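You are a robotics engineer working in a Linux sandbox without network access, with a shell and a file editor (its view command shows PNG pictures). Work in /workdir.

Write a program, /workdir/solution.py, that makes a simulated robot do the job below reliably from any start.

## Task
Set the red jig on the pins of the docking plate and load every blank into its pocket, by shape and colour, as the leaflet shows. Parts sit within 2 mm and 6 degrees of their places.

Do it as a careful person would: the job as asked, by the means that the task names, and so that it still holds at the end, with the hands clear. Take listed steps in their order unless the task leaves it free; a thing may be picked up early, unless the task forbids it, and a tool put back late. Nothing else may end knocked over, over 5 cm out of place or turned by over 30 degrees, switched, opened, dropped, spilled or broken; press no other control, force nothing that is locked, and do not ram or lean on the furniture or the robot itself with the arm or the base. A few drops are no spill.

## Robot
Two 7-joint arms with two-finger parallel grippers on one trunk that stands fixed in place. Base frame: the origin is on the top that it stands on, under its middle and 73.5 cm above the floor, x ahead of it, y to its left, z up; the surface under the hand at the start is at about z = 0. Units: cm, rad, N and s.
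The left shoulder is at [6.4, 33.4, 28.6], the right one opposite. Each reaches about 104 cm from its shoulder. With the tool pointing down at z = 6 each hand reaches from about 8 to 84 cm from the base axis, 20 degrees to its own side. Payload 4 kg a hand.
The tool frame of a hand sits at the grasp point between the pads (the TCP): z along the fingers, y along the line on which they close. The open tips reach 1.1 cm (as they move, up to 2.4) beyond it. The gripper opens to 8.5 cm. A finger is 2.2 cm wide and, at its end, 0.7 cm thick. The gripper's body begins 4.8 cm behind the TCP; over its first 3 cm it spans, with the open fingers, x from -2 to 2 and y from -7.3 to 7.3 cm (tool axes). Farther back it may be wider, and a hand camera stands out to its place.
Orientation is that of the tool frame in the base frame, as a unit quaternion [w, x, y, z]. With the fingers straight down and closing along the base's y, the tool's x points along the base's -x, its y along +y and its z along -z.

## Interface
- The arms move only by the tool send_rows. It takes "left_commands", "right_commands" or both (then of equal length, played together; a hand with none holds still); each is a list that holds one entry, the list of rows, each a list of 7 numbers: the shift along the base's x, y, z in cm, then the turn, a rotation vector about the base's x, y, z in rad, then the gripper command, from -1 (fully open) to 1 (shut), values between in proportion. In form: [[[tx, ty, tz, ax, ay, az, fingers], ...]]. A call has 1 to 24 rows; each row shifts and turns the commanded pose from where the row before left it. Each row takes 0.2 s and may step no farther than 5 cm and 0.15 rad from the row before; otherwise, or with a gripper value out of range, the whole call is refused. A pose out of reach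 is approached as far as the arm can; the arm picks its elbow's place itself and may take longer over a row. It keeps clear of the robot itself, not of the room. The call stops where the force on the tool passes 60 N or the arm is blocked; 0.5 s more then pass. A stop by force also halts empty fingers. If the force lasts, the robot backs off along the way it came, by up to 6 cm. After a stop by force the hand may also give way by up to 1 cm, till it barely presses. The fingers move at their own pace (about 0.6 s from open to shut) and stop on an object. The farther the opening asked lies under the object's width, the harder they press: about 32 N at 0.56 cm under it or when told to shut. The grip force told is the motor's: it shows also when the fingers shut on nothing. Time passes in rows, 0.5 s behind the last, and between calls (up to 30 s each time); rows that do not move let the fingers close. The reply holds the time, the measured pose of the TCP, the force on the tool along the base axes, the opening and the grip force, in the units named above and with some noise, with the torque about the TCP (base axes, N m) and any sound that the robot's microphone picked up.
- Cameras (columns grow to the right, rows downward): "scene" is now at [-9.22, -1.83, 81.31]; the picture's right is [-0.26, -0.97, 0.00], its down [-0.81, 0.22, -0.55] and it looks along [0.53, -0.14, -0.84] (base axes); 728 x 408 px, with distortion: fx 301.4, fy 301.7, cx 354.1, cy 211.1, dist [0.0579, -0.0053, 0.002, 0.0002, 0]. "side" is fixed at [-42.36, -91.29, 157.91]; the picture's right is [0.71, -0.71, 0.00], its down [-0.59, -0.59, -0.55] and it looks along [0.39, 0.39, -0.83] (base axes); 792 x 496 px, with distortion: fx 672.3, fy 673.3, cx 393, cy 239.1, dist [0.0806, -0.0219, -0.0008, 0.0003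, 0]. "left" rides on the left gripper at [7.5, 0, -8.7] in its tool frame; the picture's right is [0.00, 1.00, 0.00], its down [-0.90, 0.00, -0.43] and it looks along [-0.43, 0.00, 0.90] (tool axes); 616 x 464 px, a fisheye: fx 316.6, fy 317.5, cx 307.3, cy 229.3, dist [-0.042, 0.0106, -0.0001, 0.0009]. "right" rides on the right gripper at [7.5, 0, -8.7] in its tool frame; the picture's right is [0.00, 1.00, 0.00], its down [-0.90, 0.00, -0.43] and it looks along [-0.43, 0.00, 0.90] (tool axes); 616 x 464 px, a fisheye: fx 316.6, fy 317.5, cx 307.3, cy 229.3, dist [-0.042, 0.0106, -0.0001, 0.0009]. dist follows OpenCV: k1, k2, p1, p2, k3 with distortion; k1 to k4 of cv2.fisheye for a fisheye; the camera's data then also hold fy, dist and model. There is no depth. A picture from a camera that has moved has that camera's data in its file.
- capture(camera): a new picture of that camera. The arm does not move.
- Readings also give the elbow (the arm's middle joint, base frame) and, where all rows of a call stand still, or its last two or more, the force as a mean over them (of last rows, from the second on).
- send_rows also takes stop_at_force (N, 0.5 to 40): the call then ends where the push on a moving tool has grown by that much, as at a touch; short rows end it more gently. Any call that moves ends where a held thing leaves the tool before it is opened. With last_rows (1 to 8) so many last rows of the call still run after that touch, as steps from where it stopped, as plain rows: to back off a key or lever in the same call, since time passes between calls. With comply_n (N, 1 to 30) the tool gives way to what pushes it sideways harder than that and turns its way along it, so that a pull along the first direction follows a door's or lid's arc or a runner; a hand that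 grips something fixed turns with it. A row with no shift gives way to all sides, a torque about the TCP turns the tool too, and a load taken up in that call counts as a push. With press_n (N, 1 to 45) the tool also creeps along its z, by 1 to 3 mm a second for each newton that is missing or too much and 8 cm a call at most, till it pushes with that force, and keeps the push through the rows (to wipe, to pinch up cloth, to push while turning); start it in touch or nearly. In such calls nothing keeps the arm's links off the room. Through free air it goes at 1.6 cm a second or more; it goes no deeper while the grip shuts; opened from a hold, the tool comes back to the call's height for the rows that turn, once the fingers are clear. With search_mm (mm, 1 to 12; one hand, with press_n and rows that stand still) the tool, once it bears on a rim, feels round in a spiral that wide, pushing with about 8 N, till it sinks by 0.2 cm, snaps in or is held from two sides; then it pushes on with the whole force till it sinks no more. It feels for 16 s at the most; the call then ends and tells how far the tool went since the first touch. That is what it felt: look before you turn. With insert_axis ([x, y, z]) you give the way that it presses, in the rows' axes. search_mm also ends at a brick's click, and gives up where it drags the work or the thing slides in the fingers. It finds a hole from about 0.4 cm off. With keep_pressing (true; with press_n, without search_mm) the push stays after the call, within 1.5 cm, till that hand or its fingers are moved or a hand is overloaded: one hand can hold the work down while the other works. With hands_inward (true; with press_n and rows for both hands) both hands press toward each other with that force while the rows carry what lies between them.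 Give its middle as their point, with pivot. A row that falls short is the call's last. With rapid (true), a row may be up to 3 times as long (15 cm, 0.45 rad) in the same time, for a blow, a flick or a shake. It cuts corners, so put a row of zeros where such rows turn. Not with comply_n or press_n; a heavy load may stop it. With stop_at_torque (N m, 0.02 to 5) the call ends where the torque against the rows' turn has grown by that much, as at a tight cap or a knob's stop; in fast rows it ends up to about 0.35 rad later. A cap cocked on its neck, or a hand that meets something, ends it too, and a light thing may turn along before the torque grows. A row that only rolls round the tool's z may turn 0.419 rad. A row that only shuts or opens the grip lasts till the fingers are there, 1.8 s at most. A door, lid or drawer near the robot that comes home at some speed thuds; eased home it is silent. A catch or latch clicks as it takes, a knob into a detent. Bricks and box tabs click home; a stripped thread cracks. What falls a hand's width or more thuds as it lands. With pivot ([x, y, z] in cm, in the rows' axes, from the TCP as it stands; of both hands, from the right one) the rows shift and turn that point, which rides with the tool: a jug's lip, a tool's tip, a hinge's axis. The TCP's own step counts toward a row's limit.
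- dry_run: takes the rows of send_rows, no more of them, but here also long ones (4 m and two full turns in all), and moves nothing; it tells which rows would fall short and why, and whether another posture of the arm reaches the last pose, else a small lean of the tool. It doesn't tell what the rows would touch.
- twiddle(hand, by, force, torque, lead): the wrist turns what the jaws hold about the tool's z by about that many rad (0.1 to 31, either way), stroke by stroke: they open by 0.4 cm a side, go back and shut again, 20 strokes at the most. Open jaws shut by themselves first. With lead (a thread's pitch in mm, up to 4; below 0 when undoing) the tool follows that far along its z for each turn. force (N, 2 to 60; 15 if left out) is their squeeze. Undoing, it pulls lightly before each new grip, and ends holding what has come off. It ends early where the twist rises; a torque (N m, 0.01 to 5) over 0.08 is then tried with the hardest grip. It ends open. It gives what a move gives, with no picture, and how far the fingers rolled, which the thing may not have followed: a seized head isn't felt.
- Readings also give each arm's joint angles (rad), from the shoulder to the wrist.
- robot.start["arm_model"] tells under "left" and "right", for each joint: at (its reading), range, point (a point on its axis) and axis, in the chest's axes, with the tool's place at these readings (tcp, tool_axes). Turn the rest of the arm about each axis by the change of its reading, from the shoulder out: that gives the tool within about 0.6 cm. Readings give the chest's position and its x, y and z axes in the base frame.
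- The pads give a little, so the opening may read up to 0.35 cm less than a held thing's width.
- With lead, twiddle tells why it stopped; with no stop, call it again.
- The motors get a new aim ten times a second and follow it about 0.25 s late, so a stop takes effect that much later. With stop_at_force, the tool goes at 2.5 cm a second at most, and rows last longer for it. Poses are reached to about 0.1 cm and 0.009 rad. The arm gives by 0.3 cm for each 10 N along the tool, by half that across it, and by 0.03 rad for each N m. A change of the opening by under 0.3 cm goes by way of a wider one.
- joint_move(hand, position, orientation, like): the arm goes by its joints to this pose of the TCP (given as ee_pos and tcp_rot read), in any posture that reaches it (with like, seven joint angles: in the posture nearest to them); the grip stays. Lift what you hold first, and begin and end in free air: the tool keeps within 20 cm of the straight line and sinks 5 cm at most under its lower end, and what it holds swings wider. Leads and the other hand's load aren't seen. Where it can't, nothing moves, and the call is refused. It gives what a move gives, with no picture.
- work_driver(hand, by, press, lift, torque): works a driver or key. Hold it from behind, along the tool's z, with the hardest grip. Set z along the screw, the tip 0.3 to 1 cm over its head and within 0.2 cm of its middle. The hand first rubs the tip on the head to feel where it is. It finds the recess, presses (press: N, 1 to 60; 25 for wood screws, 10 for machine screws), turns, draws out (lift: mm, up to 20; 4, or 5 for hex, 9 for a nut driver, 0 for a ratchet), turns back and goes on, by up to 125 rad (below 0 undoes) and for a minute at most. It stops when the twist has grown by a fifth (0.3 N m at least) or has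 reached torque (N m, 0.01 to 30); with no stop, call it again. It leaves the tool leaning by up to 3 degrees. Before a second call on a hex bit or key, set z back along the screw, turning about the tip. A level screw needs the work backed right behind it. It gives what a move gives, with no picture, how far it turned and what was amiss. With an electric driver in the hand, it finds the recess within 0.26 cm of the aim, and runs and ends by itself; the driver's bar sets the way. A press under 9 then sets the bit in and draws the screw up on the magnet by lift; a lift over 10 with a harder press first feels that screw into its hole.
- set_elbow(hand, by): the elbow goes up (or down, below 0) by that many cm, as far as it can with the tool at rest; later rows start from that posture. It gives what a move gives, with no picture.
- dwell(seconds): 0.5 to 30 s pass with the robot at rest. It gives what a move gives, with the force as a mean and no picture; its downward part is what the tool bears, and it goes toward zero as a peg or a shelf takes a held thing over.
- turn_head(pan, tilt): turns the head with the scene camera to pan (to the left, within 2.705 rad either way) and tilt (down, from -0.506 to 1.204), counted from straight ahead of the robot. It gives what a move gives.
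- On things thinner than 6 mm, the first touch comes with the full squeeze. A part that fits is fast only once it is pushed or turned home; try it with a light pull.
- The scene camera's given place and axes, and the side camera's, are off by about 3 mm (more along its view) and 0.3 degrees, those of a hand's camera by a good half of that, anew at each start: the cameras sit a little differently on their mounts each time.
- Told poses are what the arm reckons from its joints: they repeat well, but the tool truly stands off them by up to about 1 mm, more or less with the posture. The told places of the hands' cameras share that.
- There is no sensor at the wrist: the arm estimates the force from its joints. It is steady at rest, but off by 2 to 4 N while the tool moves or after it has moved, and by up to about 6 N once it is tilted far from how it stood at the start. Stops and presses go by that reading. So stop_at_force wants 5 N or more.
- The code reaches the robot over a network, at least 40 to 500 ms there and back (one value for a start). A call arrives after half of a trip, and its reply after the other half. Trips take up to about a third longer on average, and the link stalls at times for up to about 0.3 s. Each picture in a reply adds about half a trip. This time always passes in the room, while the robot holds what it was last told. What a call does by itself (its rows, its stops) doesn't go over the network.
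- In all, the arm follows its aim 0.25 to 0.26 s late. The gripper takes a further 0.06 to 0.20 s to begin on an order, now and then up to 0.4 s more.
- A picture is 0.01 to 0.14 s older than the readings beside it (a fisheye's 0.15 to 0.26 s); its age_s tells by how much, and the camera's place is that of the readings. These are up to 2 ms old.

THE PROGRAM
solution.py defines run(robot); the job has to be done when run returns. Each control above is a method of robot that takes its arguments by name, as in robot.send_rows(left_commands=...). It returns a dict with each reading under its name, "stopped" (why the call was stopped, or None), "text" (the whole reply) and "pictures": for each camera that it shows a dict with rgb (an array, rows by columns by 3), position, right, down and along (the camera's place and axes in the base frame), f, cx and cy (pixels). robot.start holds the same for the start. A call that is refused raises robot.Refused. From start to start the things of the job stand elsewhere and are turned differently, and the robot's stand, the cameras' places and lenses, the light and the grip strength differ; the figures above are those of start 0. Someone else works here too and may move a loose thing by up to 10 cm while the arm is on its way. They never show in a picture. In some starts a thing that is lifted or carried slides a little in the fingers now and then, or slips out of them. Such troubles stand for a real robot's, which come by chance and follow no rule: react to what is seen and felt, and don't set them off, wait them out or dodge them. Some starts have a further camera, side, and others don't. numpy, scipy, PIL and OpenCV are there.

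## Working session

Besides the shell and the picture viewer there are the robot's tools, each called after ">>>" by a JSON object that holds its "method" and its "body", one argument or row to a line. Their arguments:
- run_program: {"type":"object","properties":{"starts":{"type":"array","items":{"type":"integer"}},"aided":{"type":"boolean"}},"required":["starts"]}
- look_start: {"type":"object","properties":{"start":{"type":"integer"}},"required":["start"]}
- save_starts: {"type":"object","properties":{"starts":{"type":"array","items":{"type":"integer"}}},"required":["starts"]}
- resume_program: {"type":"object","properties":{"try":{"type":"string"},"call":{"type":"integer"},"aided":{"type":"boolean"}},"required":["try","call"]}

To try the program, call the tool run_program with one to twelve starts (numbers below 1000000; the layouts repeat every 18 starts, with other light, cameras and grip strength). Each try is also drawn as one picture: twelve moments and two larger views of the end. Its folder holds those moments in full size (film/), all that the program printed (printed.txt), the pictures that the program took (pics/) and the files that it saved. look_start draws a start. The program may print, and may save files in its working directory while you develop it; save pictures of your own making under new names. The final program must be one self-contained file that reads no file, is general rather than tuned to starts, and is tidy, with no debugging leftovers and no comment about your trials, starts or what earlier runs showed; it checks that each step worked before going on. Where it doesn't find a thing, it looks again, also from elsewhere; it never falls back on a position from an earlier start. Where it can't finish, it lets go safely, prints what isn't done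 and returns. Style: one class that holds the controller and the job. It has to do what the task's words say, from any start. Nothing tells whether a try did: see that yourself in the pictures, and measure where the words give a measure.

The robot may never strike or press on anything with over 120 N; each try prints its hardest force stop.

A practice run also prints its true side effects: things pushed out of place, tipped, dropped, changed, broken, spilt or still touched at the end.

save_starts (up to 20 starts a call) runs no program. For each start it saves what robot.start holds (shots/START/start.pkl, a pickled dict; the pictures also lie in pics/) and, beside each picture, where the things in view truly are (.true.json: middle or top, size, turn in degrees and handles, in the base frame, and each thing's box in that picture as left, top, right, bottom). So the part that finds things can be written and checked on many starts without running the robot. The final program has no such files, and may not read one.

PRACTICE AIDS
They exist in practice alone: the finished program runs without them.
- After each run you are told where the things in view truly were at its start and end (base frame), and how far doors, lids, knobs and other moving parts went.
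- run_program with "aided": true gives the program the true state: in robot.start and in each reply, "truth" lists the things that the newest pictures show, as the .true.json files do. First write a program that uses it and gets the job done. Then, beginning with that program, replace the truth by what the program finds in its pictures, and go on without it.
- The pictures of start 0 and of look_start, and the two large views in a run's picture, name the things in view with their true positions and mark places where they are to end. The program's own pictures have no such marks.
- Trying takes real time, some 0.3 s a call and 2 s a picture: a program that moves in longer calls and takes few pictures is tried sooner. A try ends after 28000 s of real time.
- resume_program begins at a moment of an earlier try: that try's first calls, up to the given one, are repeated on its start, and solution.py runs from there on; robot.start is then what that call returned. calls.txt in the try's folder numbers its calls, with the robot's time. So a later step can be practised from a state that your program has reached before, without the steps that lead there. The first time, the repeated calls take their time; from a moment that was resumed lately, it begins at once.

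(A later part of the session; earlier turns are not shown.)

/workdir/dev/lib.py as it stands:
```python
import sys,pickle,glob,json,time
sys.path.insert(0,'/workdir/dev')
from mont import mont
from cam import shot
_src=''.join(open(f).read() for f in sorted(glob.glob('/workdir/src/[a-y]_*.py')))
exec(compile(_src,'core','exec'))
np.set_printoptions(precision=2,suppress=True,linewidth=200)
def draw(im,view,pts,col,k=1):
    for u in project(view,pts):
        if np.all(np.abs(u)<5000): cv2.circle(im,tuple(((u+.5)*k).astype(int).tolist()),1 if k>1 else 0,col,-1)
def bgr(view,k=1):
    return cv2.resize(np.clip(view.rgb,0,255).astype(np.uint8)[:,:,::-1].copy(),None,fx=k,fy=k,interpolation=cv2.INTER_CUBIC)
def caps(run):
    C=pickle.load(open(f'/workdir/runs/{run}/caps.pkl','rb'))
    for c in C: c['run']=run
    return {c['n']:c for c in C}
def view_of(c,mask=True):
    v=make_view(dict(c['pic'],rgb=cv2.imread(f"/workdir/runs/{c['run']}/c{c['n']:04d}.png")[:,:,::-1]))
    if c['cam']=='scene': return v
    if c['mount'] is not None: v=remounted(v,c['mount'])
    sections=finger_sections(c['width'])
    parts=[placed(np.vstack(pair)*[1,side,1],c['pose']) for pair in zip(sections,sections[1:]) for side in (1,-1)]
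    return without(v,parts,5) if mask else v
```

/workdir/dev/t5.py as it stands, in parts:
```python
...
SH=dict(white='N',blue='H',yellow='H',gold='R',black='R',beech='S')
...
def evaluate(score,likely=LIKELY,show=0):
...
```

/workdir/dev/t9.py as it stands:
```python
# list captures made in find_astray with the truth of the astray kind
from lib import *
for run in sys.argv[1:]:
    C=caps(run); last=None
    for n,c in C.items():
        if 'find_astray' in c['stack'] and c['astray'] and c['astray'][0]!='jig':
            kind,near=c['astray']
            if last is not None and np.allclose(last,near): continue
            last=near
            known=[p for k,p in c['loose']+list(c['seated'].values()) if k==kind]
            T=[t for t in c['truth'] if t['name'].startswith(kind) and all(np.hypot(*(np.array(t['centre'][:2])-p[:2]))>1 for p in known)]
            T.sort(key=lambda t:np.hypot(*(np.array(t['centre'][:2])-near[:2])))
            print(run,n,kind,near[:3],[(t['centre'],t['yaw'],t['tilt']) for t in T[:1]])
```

```bash
cd /workdir && cat > dev/t10.py <<'E'
from t5 import *
import collections
def feats(top,body,ground):
    g=np.median(ground,axis=0); cast=np.clip((g+15)/(g.mean()+15),.85,1.15)
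    t,b=(top+15)/cast,(body+15)/cast
    w=np.log(b[:,:2].mean(1)/b[:,2]); raw=np.log((body[:,:2].mean(1)+15)/(body[:,2]+15))
    m=np.median(t,axis=0)
    return [np.percentile(w,15),np.median(w),np.percentile(w,85),np.percentile(w,95),np.log(m.mean()/(g.mean()+15)),np.log(np.percentile(b.mean(1),8)/(g.mean()+15)),np.log(m[0]/m[1]),np.log((np.median(top[:,0])+15)/(np.median(top[:,1])+15))]
for lo,hi in ((0,.07),(.07,.12),(.12,.25)):
  print(lo,hi,'w15 w50 w85 w95 light dark rg rgraw')
  for k in SH:
    F=np.array([feats(*d['raw'][SH[k]]['colours']) for d in D if d['true']==k and lo<=d['pixel']<hi and d['vis']>.9])
    print(' ',k,len(F),'min',F.min(0),'max',F.max(0))
print('geometry')
for lo,hi in ((0,.055),(.055,.07),(.07,.1),(.1,.15),(.15,.25)):
  for k in SH:
    T=[d for d in D if d['true']==k and lo<=d['pixel']<hi and d['vis']>.9]
    if not T: continue
    out=[]
    for tol in (0.9,0.5,0.3):
        def g(r): return (r['match']+np.mean(1/(1+(np.minimum(r['misses'],99)/tol)**4)))/2
        m=np.array([g(d['raw'][SH[k]])-max(g(r) for s,r in d['raw'].items() if s!=SH[k]) for d in T])
        out.append(np.percentile(m,[0,5,50]))
    print(lo,hi,k,len(T),*out)
E
python dev/t10.py
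```

```text
0 0.07 w15 w50 w85 w95 light dark rg rgraw
  white 62 min [-0.13 -0.11 -0.08 -0.06  0.25 -0.59 -0.11 -0.01] max [0.17 0.17 0.18 0.31 0.84 0.6  0.03 0.08]
  blue 45 min [-1.04 -1.01 -0.99 -0.97 -0.43 -1.41 -0.7  -0.68] max [-0.53 -0.33 -0.24 -0.2   0.03 -0.25 -0.17 -0.16]
  yellow 33 min [ 0.08  0.09  0.11  0.3   0.04 -0.73 -0.06 -0.  ] max [1.06 1.09 1.12 1.2  0.46 0.05 0.12 0.15]
  gold 34 min [ 0.28  0.37  0.62  0.79 -1.   -1.3  -0.04  0.  ] max [ 1.    1.09  1.16  1.19  0.38 -0.1   0.34  0.36]
  black 48 min [-0.14 -0.11 -0.09 -0.08 -2.23 -2.28 -0.04 -0.01] max [ 0.    0.06  0.09  0.11 -0.59 -1.57  0.1   0.15]
  beech 64 min [ 0.06  0.08  0.1   0.23  0.14 -1.87 -0.01  0.05] max [0.42 0.43 0.45 0.52 0.45 0.42 0.2  0.25]
0.07 0.12 w15 w50 w85 w95 light dark rg rgraw
  white 45 min [-0.11 -0.09 -0.06 -0.05  0.25 -0.45 -0.07 -0.01] max [0.04 0.04 0.08 0.18 0.84 0.78 0.03 0.06]
  blue 56 min [-1.03 -1.   -0.97 -0.96 -0.47 -1.45 -0.66 -0.67] max [-0.32 -0.1  -0.08 -0.07  0.37 -0.34 -0.03 -0.06]
  yellow 47 min [-0.02  0.    0.09  0.13 -0.03 -0.72 -0.06 -0.  ] max [1.05 1.11 1.13 1.32 0.38 0.37 0.12 0.14]
  gold 69 min [ 0.03  0.04  0.68  0.78 -0.95 -1.45 -0.05 -0.  ] max [ 1.    1.09  1.15  1.17  0.62 -0.06  0.33  0.4 ]
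  black 70 min [-0.21 -0.19 -0.09 -0.03 -2.25 -2.4  -0.07 -0.12] max [ 0.01  0.06  0.13  0.18 -0.51 -1.55  0.09  0.13]
  beech 116 min [-0.01  0.01  0.07  0.08  0.1  -2.08 -0.06  0.  ] max [0.43 0.47 0.49 0.57 0.53 0.4  0.23 0.29]
0.12 0.25 w15 w50 w85 w95 light dark rg rgraw
  white 245 min [-0.11 -0.09 -0.06 -0.05  0.28 -0.85 -0.08 -0.03] max [0.04 0.05 0.14 0.19 1.02 0.86 0.04 0.1 ]
  blue 134 min [-1.04 -1.02 -0.92 -0.91 -0.57 -1.6  -0.71 -0.66] max [-0.21 -0.18 -0.01  0.03  0.4  -0.3  -0.05  0.02]
  yellow 96 min [-0.04 -0.03  0.19  0.55  0.08 -0.92 -0.06 -0.  ] max [1.03 1.12 1.19 1.54 0.67 0.34 0.17 0.21]
  gold 130 min [-0.07 -0.06  0.58  0.78 -0.77 -1.27 -0.15  0.  ] max [1.   1.11 1.16 1.23 0.89 0.02 0.38 0.39]
  black 103 min [-0.2  -0.18 -0.08 -0.07 -2.32 -2.43 -0.04 -0.03] max [ 0.01  0.07  0.11  0.17 -0.13 -1.56  0.09  0.14]
  beech 232 min [ 0.01  0.02  0.15  0.22  0.1  -2.1  -0.08  0.  ] max [0.41 0.48 0.5  0.63 0.56 0.4  0.25 0.35]
geometry
0 0.055 white 17 [0.23 0.25 0.28] [0.19 0.23 0.27] [0.16 0.2  0.26]
0 0.055 blue 26 [0.14 0.19 0.23] [0.16 0.17 0.24] [0.11 0.13 0.22]
0 0.055 yellow 4 [0.24 0.24 0.26] [0.24 0.25 0.29] [0.21 0.21 0.28]
0 0.055 gold 14 [0.13 0.18 0.25] [0.14 0.18 0.27] [0.13 0.17 0.25]
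0 0.055 black 16 [0.2  0.21 0.27] [0.22 0.23 0.3 ] [0.21 0.22 0.28]
0 0.055 beech 25 [0.2  0.22 0.26] [0.12 0.24 0.29] [0.07 0.24 0.3 ]
0.055 0.07 white 45 [0.21 0.23 0.31] [0.19 0.2  0.29] [0.14 0.16 0.25]
0.055 0.07 blue 19 [0.16 0.16 0.19] [0.13 0.17 0.21] [0.1  0.15 0.19]
0.055 0.07 yellow 29 [0.21 0.21 0.25] [0.21 0.23 0.3 ] [0.2  0.21 0.3 ]
0.055 0.07 gold 20 [0.2  0.21 0.25] [0.22 0.23 0.27] [0.21 0.21 0.26]
0.055 0.07 black 32 [0.14 0.15 0.2 ] [0.14 0.17 0.23] [0.12 0.14 0.22]
0.055 0.07 beech 39 [0.2  0.23 0.29] [0.21 0.25 0.3 ] [0.2  0.22 0.29]
0.07 0.1 white 14 [0.17 0.18 0.26] [0.16 0.18 0.23] [0.15 0.15 0.22]
0.07 0.1 blue 23 [0.02 0.06 0.11] [0.04 0.07 0.15] [0.04 0.08 0.15]
0.07 0.1 yellow 23 [0.09 0.12 0.18] [0.1  0.17 0.22] [0.07 0.16 0.22]
0.07 0.1 gold 39 [0.12 0.13 0.2 ] [0.11 0.14 0.22] [0.07 0.13 0.2 ]
0.07 0.1 black 34 [0.04 0.1  0.16] [0.02 0.12 0.18] [0.03 0.13 0.17]
0.07 0.1 beech 72 [0.17 0.22 0.29] [0.16 0.23 0.32] [0.15 0.22 0.31]
0.1 0.15 white 129 [0.11 0.15 0.22] [0.13 0.16 0.24] [0.12 0.15 0.23]
0.1 0.15 blue 90 [-0.04  0.    0.04] [-0.03  0.02  0.09] [-0.02  0.01  0.1 ]
0.1 0.15 yellow 71 [-0.02  0.03  0.1 ] [0.02 0.09 0.16] [0.03 0.11 0.18]
0.1 0.15 gold 99 [0.04 0.1  0.16] [0.08 0.12 0.2 ] [0.09 0.12 0.2 ]
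0.1 0.15 black 95 [-0.02  0.07  0.13] [0.01 0.07 0.17] [-0.01  0.05  0.16]
0.1 0.15 beech 167 [0.18 0.2  0.25] [0.15 0.22 0.29] [0.1  0.21 0.29]
0.15 0.25 white 147 [0.09 0.11 0.17] [0.1  0.13 0.19] [0.1  0.12 0.19]
0.15 0.25 blue 77 [-0.05 -0.03  0.01] [-0.06 -0.04  0.03] [-0.06 -0.03  0.05]
0.15 0.25 yellow 49 [-0.06 -0.02  0.01] [-0.05  0.    0.06] [-0.03  0.03  0.1 ]
0.15 0.25 gold 61 [-0.03  0.07  0.12] [0.02 0.08 0.16] [0.04 0.09 0.17]
0.15 0.25 black 44 [0.01 0.05 0.09] [-0.03  0.06  0.12] [-0.08  0.02  0.12]
0.15 0.25 beech 109 [0.08 0.13 0.21] [0.11 0.16 0.26] [0.11 0.15 0.26]
```

```bash
cd /workdir && cat > dev/t11.py <<'E'
from t5 import *
def doubts2(top, body, ground, on_table=True):
    def doubt(value, sure, never):
        return float(np.clip((value - sure) / (never - sure), 0, 1))
    tinted = np.ptp(ground, axis=1) > 0.25 * (ground.max(axis=1) + 20)
    clutter = doubt(tinted.mean(), 0.25, 0.55) * on_table
    ground = np.median(ground, axis=0)
    red,green,_=np.median(top+15,axis=0)
    cast = np.clip((ground + 15) / (ground.mean() + 15), 0.85, 1.15)
    top, body = (top + 15) / cast, (body + 15) / cast
    warmth = np.log(body[:, :2].mean(axis=1) / body[:, 2])
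    warm, cold = np.percentile(warmth, 95), -np.percentile(warmth, 15)
    light = np.log(np.median(top.mean(axis=1)) / (ground.mean() + 15))
    dark = np.log(np.percentile(body.mean(axis=1), 8) / (ground.mean() + 15))
    red = max(doubt(np.log(red/green), 0.45, 0.7), clutter)
    return {
        "white": max(doubt(abs(np.median(warmth)), 0.15, 0.35), doubt(light, 0.05, -0.3), red),
        "blue": max(doubt(cold, 0.3, 0.1), red),
        "yellow": max(doubt(warm, 0.3, 0.0), doubt(light,-0.1,-0.5), red),
        "gold": max(doubt(warm, 0.6, 0.2), red),
        "black": max(doubt(max(warm, cold), 0.25, 0.45), doubt(dark, -0.7, -0.2), red),
        "beech": max(doubt(warm, 0.2, 0.0), doubt(np.median(warmth), 0.55, 0.85), doubt(light, -0.2, -0.7), red),
    }
for d in D:
    for r in d['raw'].values(): r['dbt']=doubts2(*r['colours'])
def mk(tol,w):
    def f(d):
        return {k:(d['raw'][s]['match']+np.mean(1/(1+(np.minimum(d['raw'][s]['misses'],99)/tol)**4))-w(d['pixel'])*d['raw'][s]['dbt'][k])/2 for k,s in SH.items()}
    return f
for tol in (0.9,0.6):
  for w in (lambda p:1,lambda p:np.clip(8*p-0.1,0.3,1)):
    print(tol,w(0.05)); evaluate(mk(tol,w),show=1)
E
python dev/t11.py
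```

```text
0.9 1
0 0.07 true 286 [0.68 0.71 0.76 0.85] missed 0 wrong 0 [] false 494 0 [0.5  0.48 0.46 0.44]
      {}
0.07 0.1 true 204 [0.55 0.66 0.73 0.85] missed 1 wrong 1 [0.61] false 623 0 [0.52 0.5  0.48 0.47]
      {('beech', 'white'): 1}
0.1 0.15 true 650 [0.68 0.71 0.77 0.87] missed 0 wrong 1 [0.8] false 1203 2 [0.63 0.59 0.57 0.56]
      {('yellow', 'gold'): 1}
0.15 0.2 true 395 [0.59 0.7  0.75 0.86] missed 0 wrong 4 [0.9  0.85 0.83 0.82] false 642 8 [0.68 0.65 0.64 0.63]
      {('yellow', 'gold'): 4}
0.2 0.25 true 78 [0.47 0.67 0.75 0.85] missed 1 wrong 10 [0.86 0.86 0.86 0.85] false 272 4 [0.64 0.64 0.6  0.58]
      {('yellow', 'gold'): 10}
0.9 0.30000000000000004
0 0.07 true 286 [0.68 0.71 0.76 0.85] missed 0 wrong 0 [] false 494 0 [0.52 0.48 0.47 0.46]
      {}
0.07 0.1 true 205 [0.66 0.69 0.73 0.85] missed 0 wrong 0 [] false 623 7 [0.69 0.66 0.66 0.66]
      {}
0.1 0.15 true 650 [0.68 0.71 0.77 0.87] missed 0 wrong 1 [0.8] false 1203 2 [0.63 0.59 0.57 0.56]
      {('yellow', 'gold'): 1}
0.15 0.2 true 395 [0.59 0.7  0.75 0.86] missed 0 wrong 4 [0.9  0.85 0.83 0.82] false 642 8 [0.68 0.65 0.64 0.63]
      {('yellow', 'gold'): 4}
0.2 0.25 true 78 [0.47 0.67 0.75 0.85] missed 1 wrong 10 [0.86 0.86 0.86 0.85] false 272 4 [0.64 0.64 0.6  0.58]
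      {('yellow', 'gold'): 10}
0.6 1
0 0.07 true 286 [0.62 0.65 0.7  0.82] missed 0 wrong 0 [] false 494 0 [0.48 0.47 0.43 0.42]
      {}
0.07 0.1 true 205 [0.51 0.57 0.68 0.81] missed 2 wrong 0 [] false 623 0 [0.48 0.48 0.45 0.44]
      {}
0.1 0.15 true 651 [0.63 0.66 0.72 0.84] missed 0 wrong 0 [] false 1203 1 [0.57 0.55 0.54 0.51]
      {}
0.15 0.2 true 399 [0.53 0.64 0.71 0.83] missed 2 wrong 0 [] false 642 4 [0.63 0.61 0.59 0.57]
      {}
0.2 0.25 true 84 [0.44 0.64 0.72 0.83] missed 1 wrong 4 [0.83 0.81 0.81 0.79] false 272 3 [0.61 0.59 0.57 0.54]
      {('yellow', 'gold'): 4}
0.6 0.30000000000000004
0 0.07 true 286 [0.62 0.65 0.7  0.82] missed 0 wrong 0 [] false 494 0 [0.51 0.47 0.43 0.42]
      {}
0.07 0.1 true 205 [0.57 0.65 0.69 0.81] missed 0 wrong 0 [] false 623 4 [0.68 0.65 0.64 0.61]
      {}
0.1 0.15 true 651 [0.63 0.66 0.72 0.84] missed 0 wrong 0 [] false 1203 1 [0.57 0.55 0.54 0.51]
      {}
0.15 0.2 true 399 [0.53 0.64 0.71 0.83] missed 2 wrong 0 [] false 642 4 [0.63 0.61 0.59 0.57]
      {}
0.2 0.25 true 84 [0.44 0.64 0.72 0.83] missed 1 wrong 4 [0.83 0.81 0.81 0.79] false 272 3 [0.61 0.59 0.57 0.54]
      {('yellow', 'gold'): 4}
```

```bash
cd /workdir && for r in runs/0{07,08,09,10}*; do echo "$r: left-the-tool $(grep -c 'left the tool' $r/printed.txt) drops $(grep -c '^DROP' $r/printed.txt) missed $(grep -c 'missed' $r/printed.txt) $(grep REAL $r/printed.txt)"; done; grep -h -B1 'left the tool' runs/0{09,10}*/printed.txt | cut -c1-200 | head -30; python dev/t9.py 009_start9 009_start5 009_start16 010_start1 010_start2 010_start3 010_start9 010_start12 010_start17
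```

```text
runs/007_start0: left-the-tool 0 drops 0 missed 0 REAL 4223 s, calls 2232
runs/008_start0: left-the-tool 0 drops 0 missed 0 
runs/009_start16: left-the-tool 0 drops 0 missed 0 REAL 961 s, calls 302
runs/009_start5: left-the-tool 0 drops 0 missed 1 REAL 1271 s, calls 286
runs/009_start9: left-the-tool 2 drops 0 missed 0 REAL 1501 s, calls 460
runs/010_start1: left-the-tool 0 drops 5 missed 1 REAL 1814 s, calls 861, cpu 116, mem 234 MB
runs/010_start12: left-the-tool 0 drops 8 missed 0 REAL 938 s, calls 385, cpu 33, mem 184 MB
runs/010_start17: left-the-tool 0 drops 4 missed 1 REAL 1076 s, calls 361, cpu 31, mem 206 MB
runs/010_start2: left-the-tool 0 drops 8 missed 0 REAL 1017 s, calls 409, cpu 31, mem 194 MB
runs/010_start3: left-the-tool 0 drops 5 missed 0 REAL 943 s, calls 351, cpu 26, mem 183 MB
runs/010_start9: left-the-tool 2 drops 5 missed 0 REAL 1973 s, calls 849, cpu 150, mem 233 MB
  [206] t394/711 take/grip/set_fingers/send  r 2 [  3.156 -66.153   0.69    0.563  -0.002  -0.001] w 2.81 F [0.4, -0.3, 0.8] q [-1.8  0.6 -0.2  2.2  0.3  0.3 -1.2]  
  [207] t398/717 grip/follow/move/send  r 24 [ 30.292 -51.197   3.58    2.392   0.004  -0.   ] w 0.0 F [0.7, 0.0, 0.9] q [-1.1  0.6 -0.6  2.3  0.7  0.5 -0.8] stopped in row 19 (right hand): the held t
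--
  [429] t756/1394 take/grip/set_fingers/send  r 2 [ 13.546 -63.271   1.092   1.572   0.001  -0.348] w 2.81 F [-1.8, 1.1, 1.0] q [-1.2  0.7  0.3  1.9 -0.3  0.9  0.1]  
  [430] t759/1398 grip/follow/move/send  r 16 [ 18.696 -44.695   3.981   2.528   0.004  -0.346] w 0.0 F [0.3, 0.4, -0.4] q [-0.6  0.5  0.1  2.4 -0.   0.6  0.1] stopped in row 11 (right hand): the held
--
  [112] t198/273 take/grip/set_fingers/send  r 2 [ 13.605 -49.529   1.013   2.099  -0.002  -0.349] w 2.59 F [-0.4, 1.0, -0.1] q [-1.2  0.6 -0.1  2.4  0.1  0.5 -0.1]  
  [113] t201/278 grip/follow/move/send  r 24 [ 32.013 -38.327   3.851  -2.876   0.002  -0.347] w 0.0 F [-0.4, -0.3, 0.5] q [-0.4  0.6 -0.4  2.1  0.4  0.9 -0.1] stopped in row 15 (right hand): the held
--
LOWER 0.36 [ 0.01 -0.06]
  [391] t663/944 _run_code/bring/put/send  r 2 [ 17.229 -15.764   2.793   1.564  -0.001   0.167] w 0.0 F [0.2, 0.7, 0.8] q [ 1.6  0.5  0.7  2.5 -0.5  0.4 -2. ] stopped in row 2 (right hand): the held 
009_start9 213 yellow [ 30.31 -51.21   4.29] [([27.8, -58.6, 0.7], -7.0, 0)]
009_start9 435 black [ 19.13 -45.     4.29] [([15.2, -56.9, 0.7], -6.0, 0)]
009_start5 267 beech [27.73  3.    2.6 ] [([27.8, 3.1, 1.9], -90.0, 0)]
010_start1 111 white [44.71 -7.04  4.54] [([44.4, -7.9, 2.3], 61.0, 7)]
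010_start1 224 yellow [ 39.23 -10.62   4.38] [([39.2, -13.8, 0.7], -25.0, 0)]
010_start1 406 beech [28.2   6.19  4.58] [([28.6, 1.6, 2.5], 71.0, 0)]
010_start1 439 beech [28.14  6.85  4.96] [([28.4, 6.5, 2.5], -39.0, 0)]
010_start1 472 beech [27.47 -2.57  4.64] [([27.6, -5.1, 2.5], -72.0, 0)]
010_start2 87 white [44.9  -6.28  4.25] [([44.5, -11.4, 0.7], -106.0, 0)]
010_start2 159 blue [44.23  3.53  4.76] [([51.2, -0.9, 0.7], 84.0, 180)]
010_start2 204 yellow [38.15 -2.32  4.67] [([38.3, -1.4, 2.5], -103.0, 0)]
010_start2 249 gold [26.63  0.84  4.15] [([28.2, -1.3, 2.5], 65.0, 0)]
010_start2 323 beech [27.19  7.52  4.48] [([26.8, 5.4, 2.5], 50.0, 0)]
010_start2 343 beech [27.12 10.99  5.12] [([27.6, 10.4, 2.5], 70.0, 0)]
010_start3 110 white [ 38.9  -15.22   4.28] [([39.2, -17.1, 0.7], -19.0, 0)]
010_start3 142 blue [42.3  -2.37  4.85] [([42.8, -10.7, 0.7], 35.0, 180)]
010_start3 211 gold [29.26  9.58  4.52] [([30.2, 11.1, 2.5], -161.0, 0)]
010_start3 283 beech [25.49 10.71  4.47] [([22.3, 9.0, 0.7], 48.0, 0)]
010_start9 70 white [ 32.5  -35.67   4.4 ] [([31.7, -40.5, 0.7], -124.0, 0)]
010_start9 118 white [ 28.84 -40.63   4.12] [([26.6, -42.9, 0.7], -11.0, 0)]
010_start9 138 white [ 33.15 -29.28   4.62] [([31.9, -31.5, 2.5], 60.0, 0)]
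010_start9 176 white [ 35.42 -58.18   4.11] [([33.3, -58.1, 0.7], -15.0, 0)]
010_start9 396 beech [ 17.23 -15.06   3.33] [([17.8, -15.2, 1.9], 90.0, 0)]
010_start9 431 beech [ 24.71 -39.88   4.76] [([26.0, -40.6, 0.7], 108.0, 0)]
010_start9 454 beech [ 22.58 -32.51   4.76] [([24.1, -34.0, 3.1], 161.0, 23)]
010_start9 492 beech [ 17.9  -26.91   2.6 ] [([24.1, -34.0, 3.1], 161.0, 23)]
010_start12 102 white [38.25  8.43  4.65] [([37.6, 3.8, 2.5], -66.0, 0)]
010_start12 192 yellow [ 34.68 -11.09   4.36] [([33.8, -16.2, 0.7], -91.0, 0)]
010_start12 247 black [25.3   5.61  4.54] [([24.6, 1.4, 2.5], -123.0, 0)]
010_start12 279 gold [27.21  2.76  4.53] [([27.3, -3.8, 1.2], -77.0, 23)]
010_start12 299 black [21.97 -4.3   4.44] [([19.1, -7.8, 0.7], -64.0, 0)]
010_start12 318 black [23.94 -1.78  4.32] [([22.7, -6.2, 0.7], -23.0, 0)]
010_start17 139 white [44.83 -6.83  4.63] [([44.1, -9.4, 1.2], 102.0, 14)]
010_start17 208 blue [42.6  -7.32  4.33] [([42.7, -9.2, 1.1], -78.0, 18)]
010_start17 278 gold [31.79 -8.18  4.3 ] [([31.7, -13.4, 0.7], -52.0, 0)]
```

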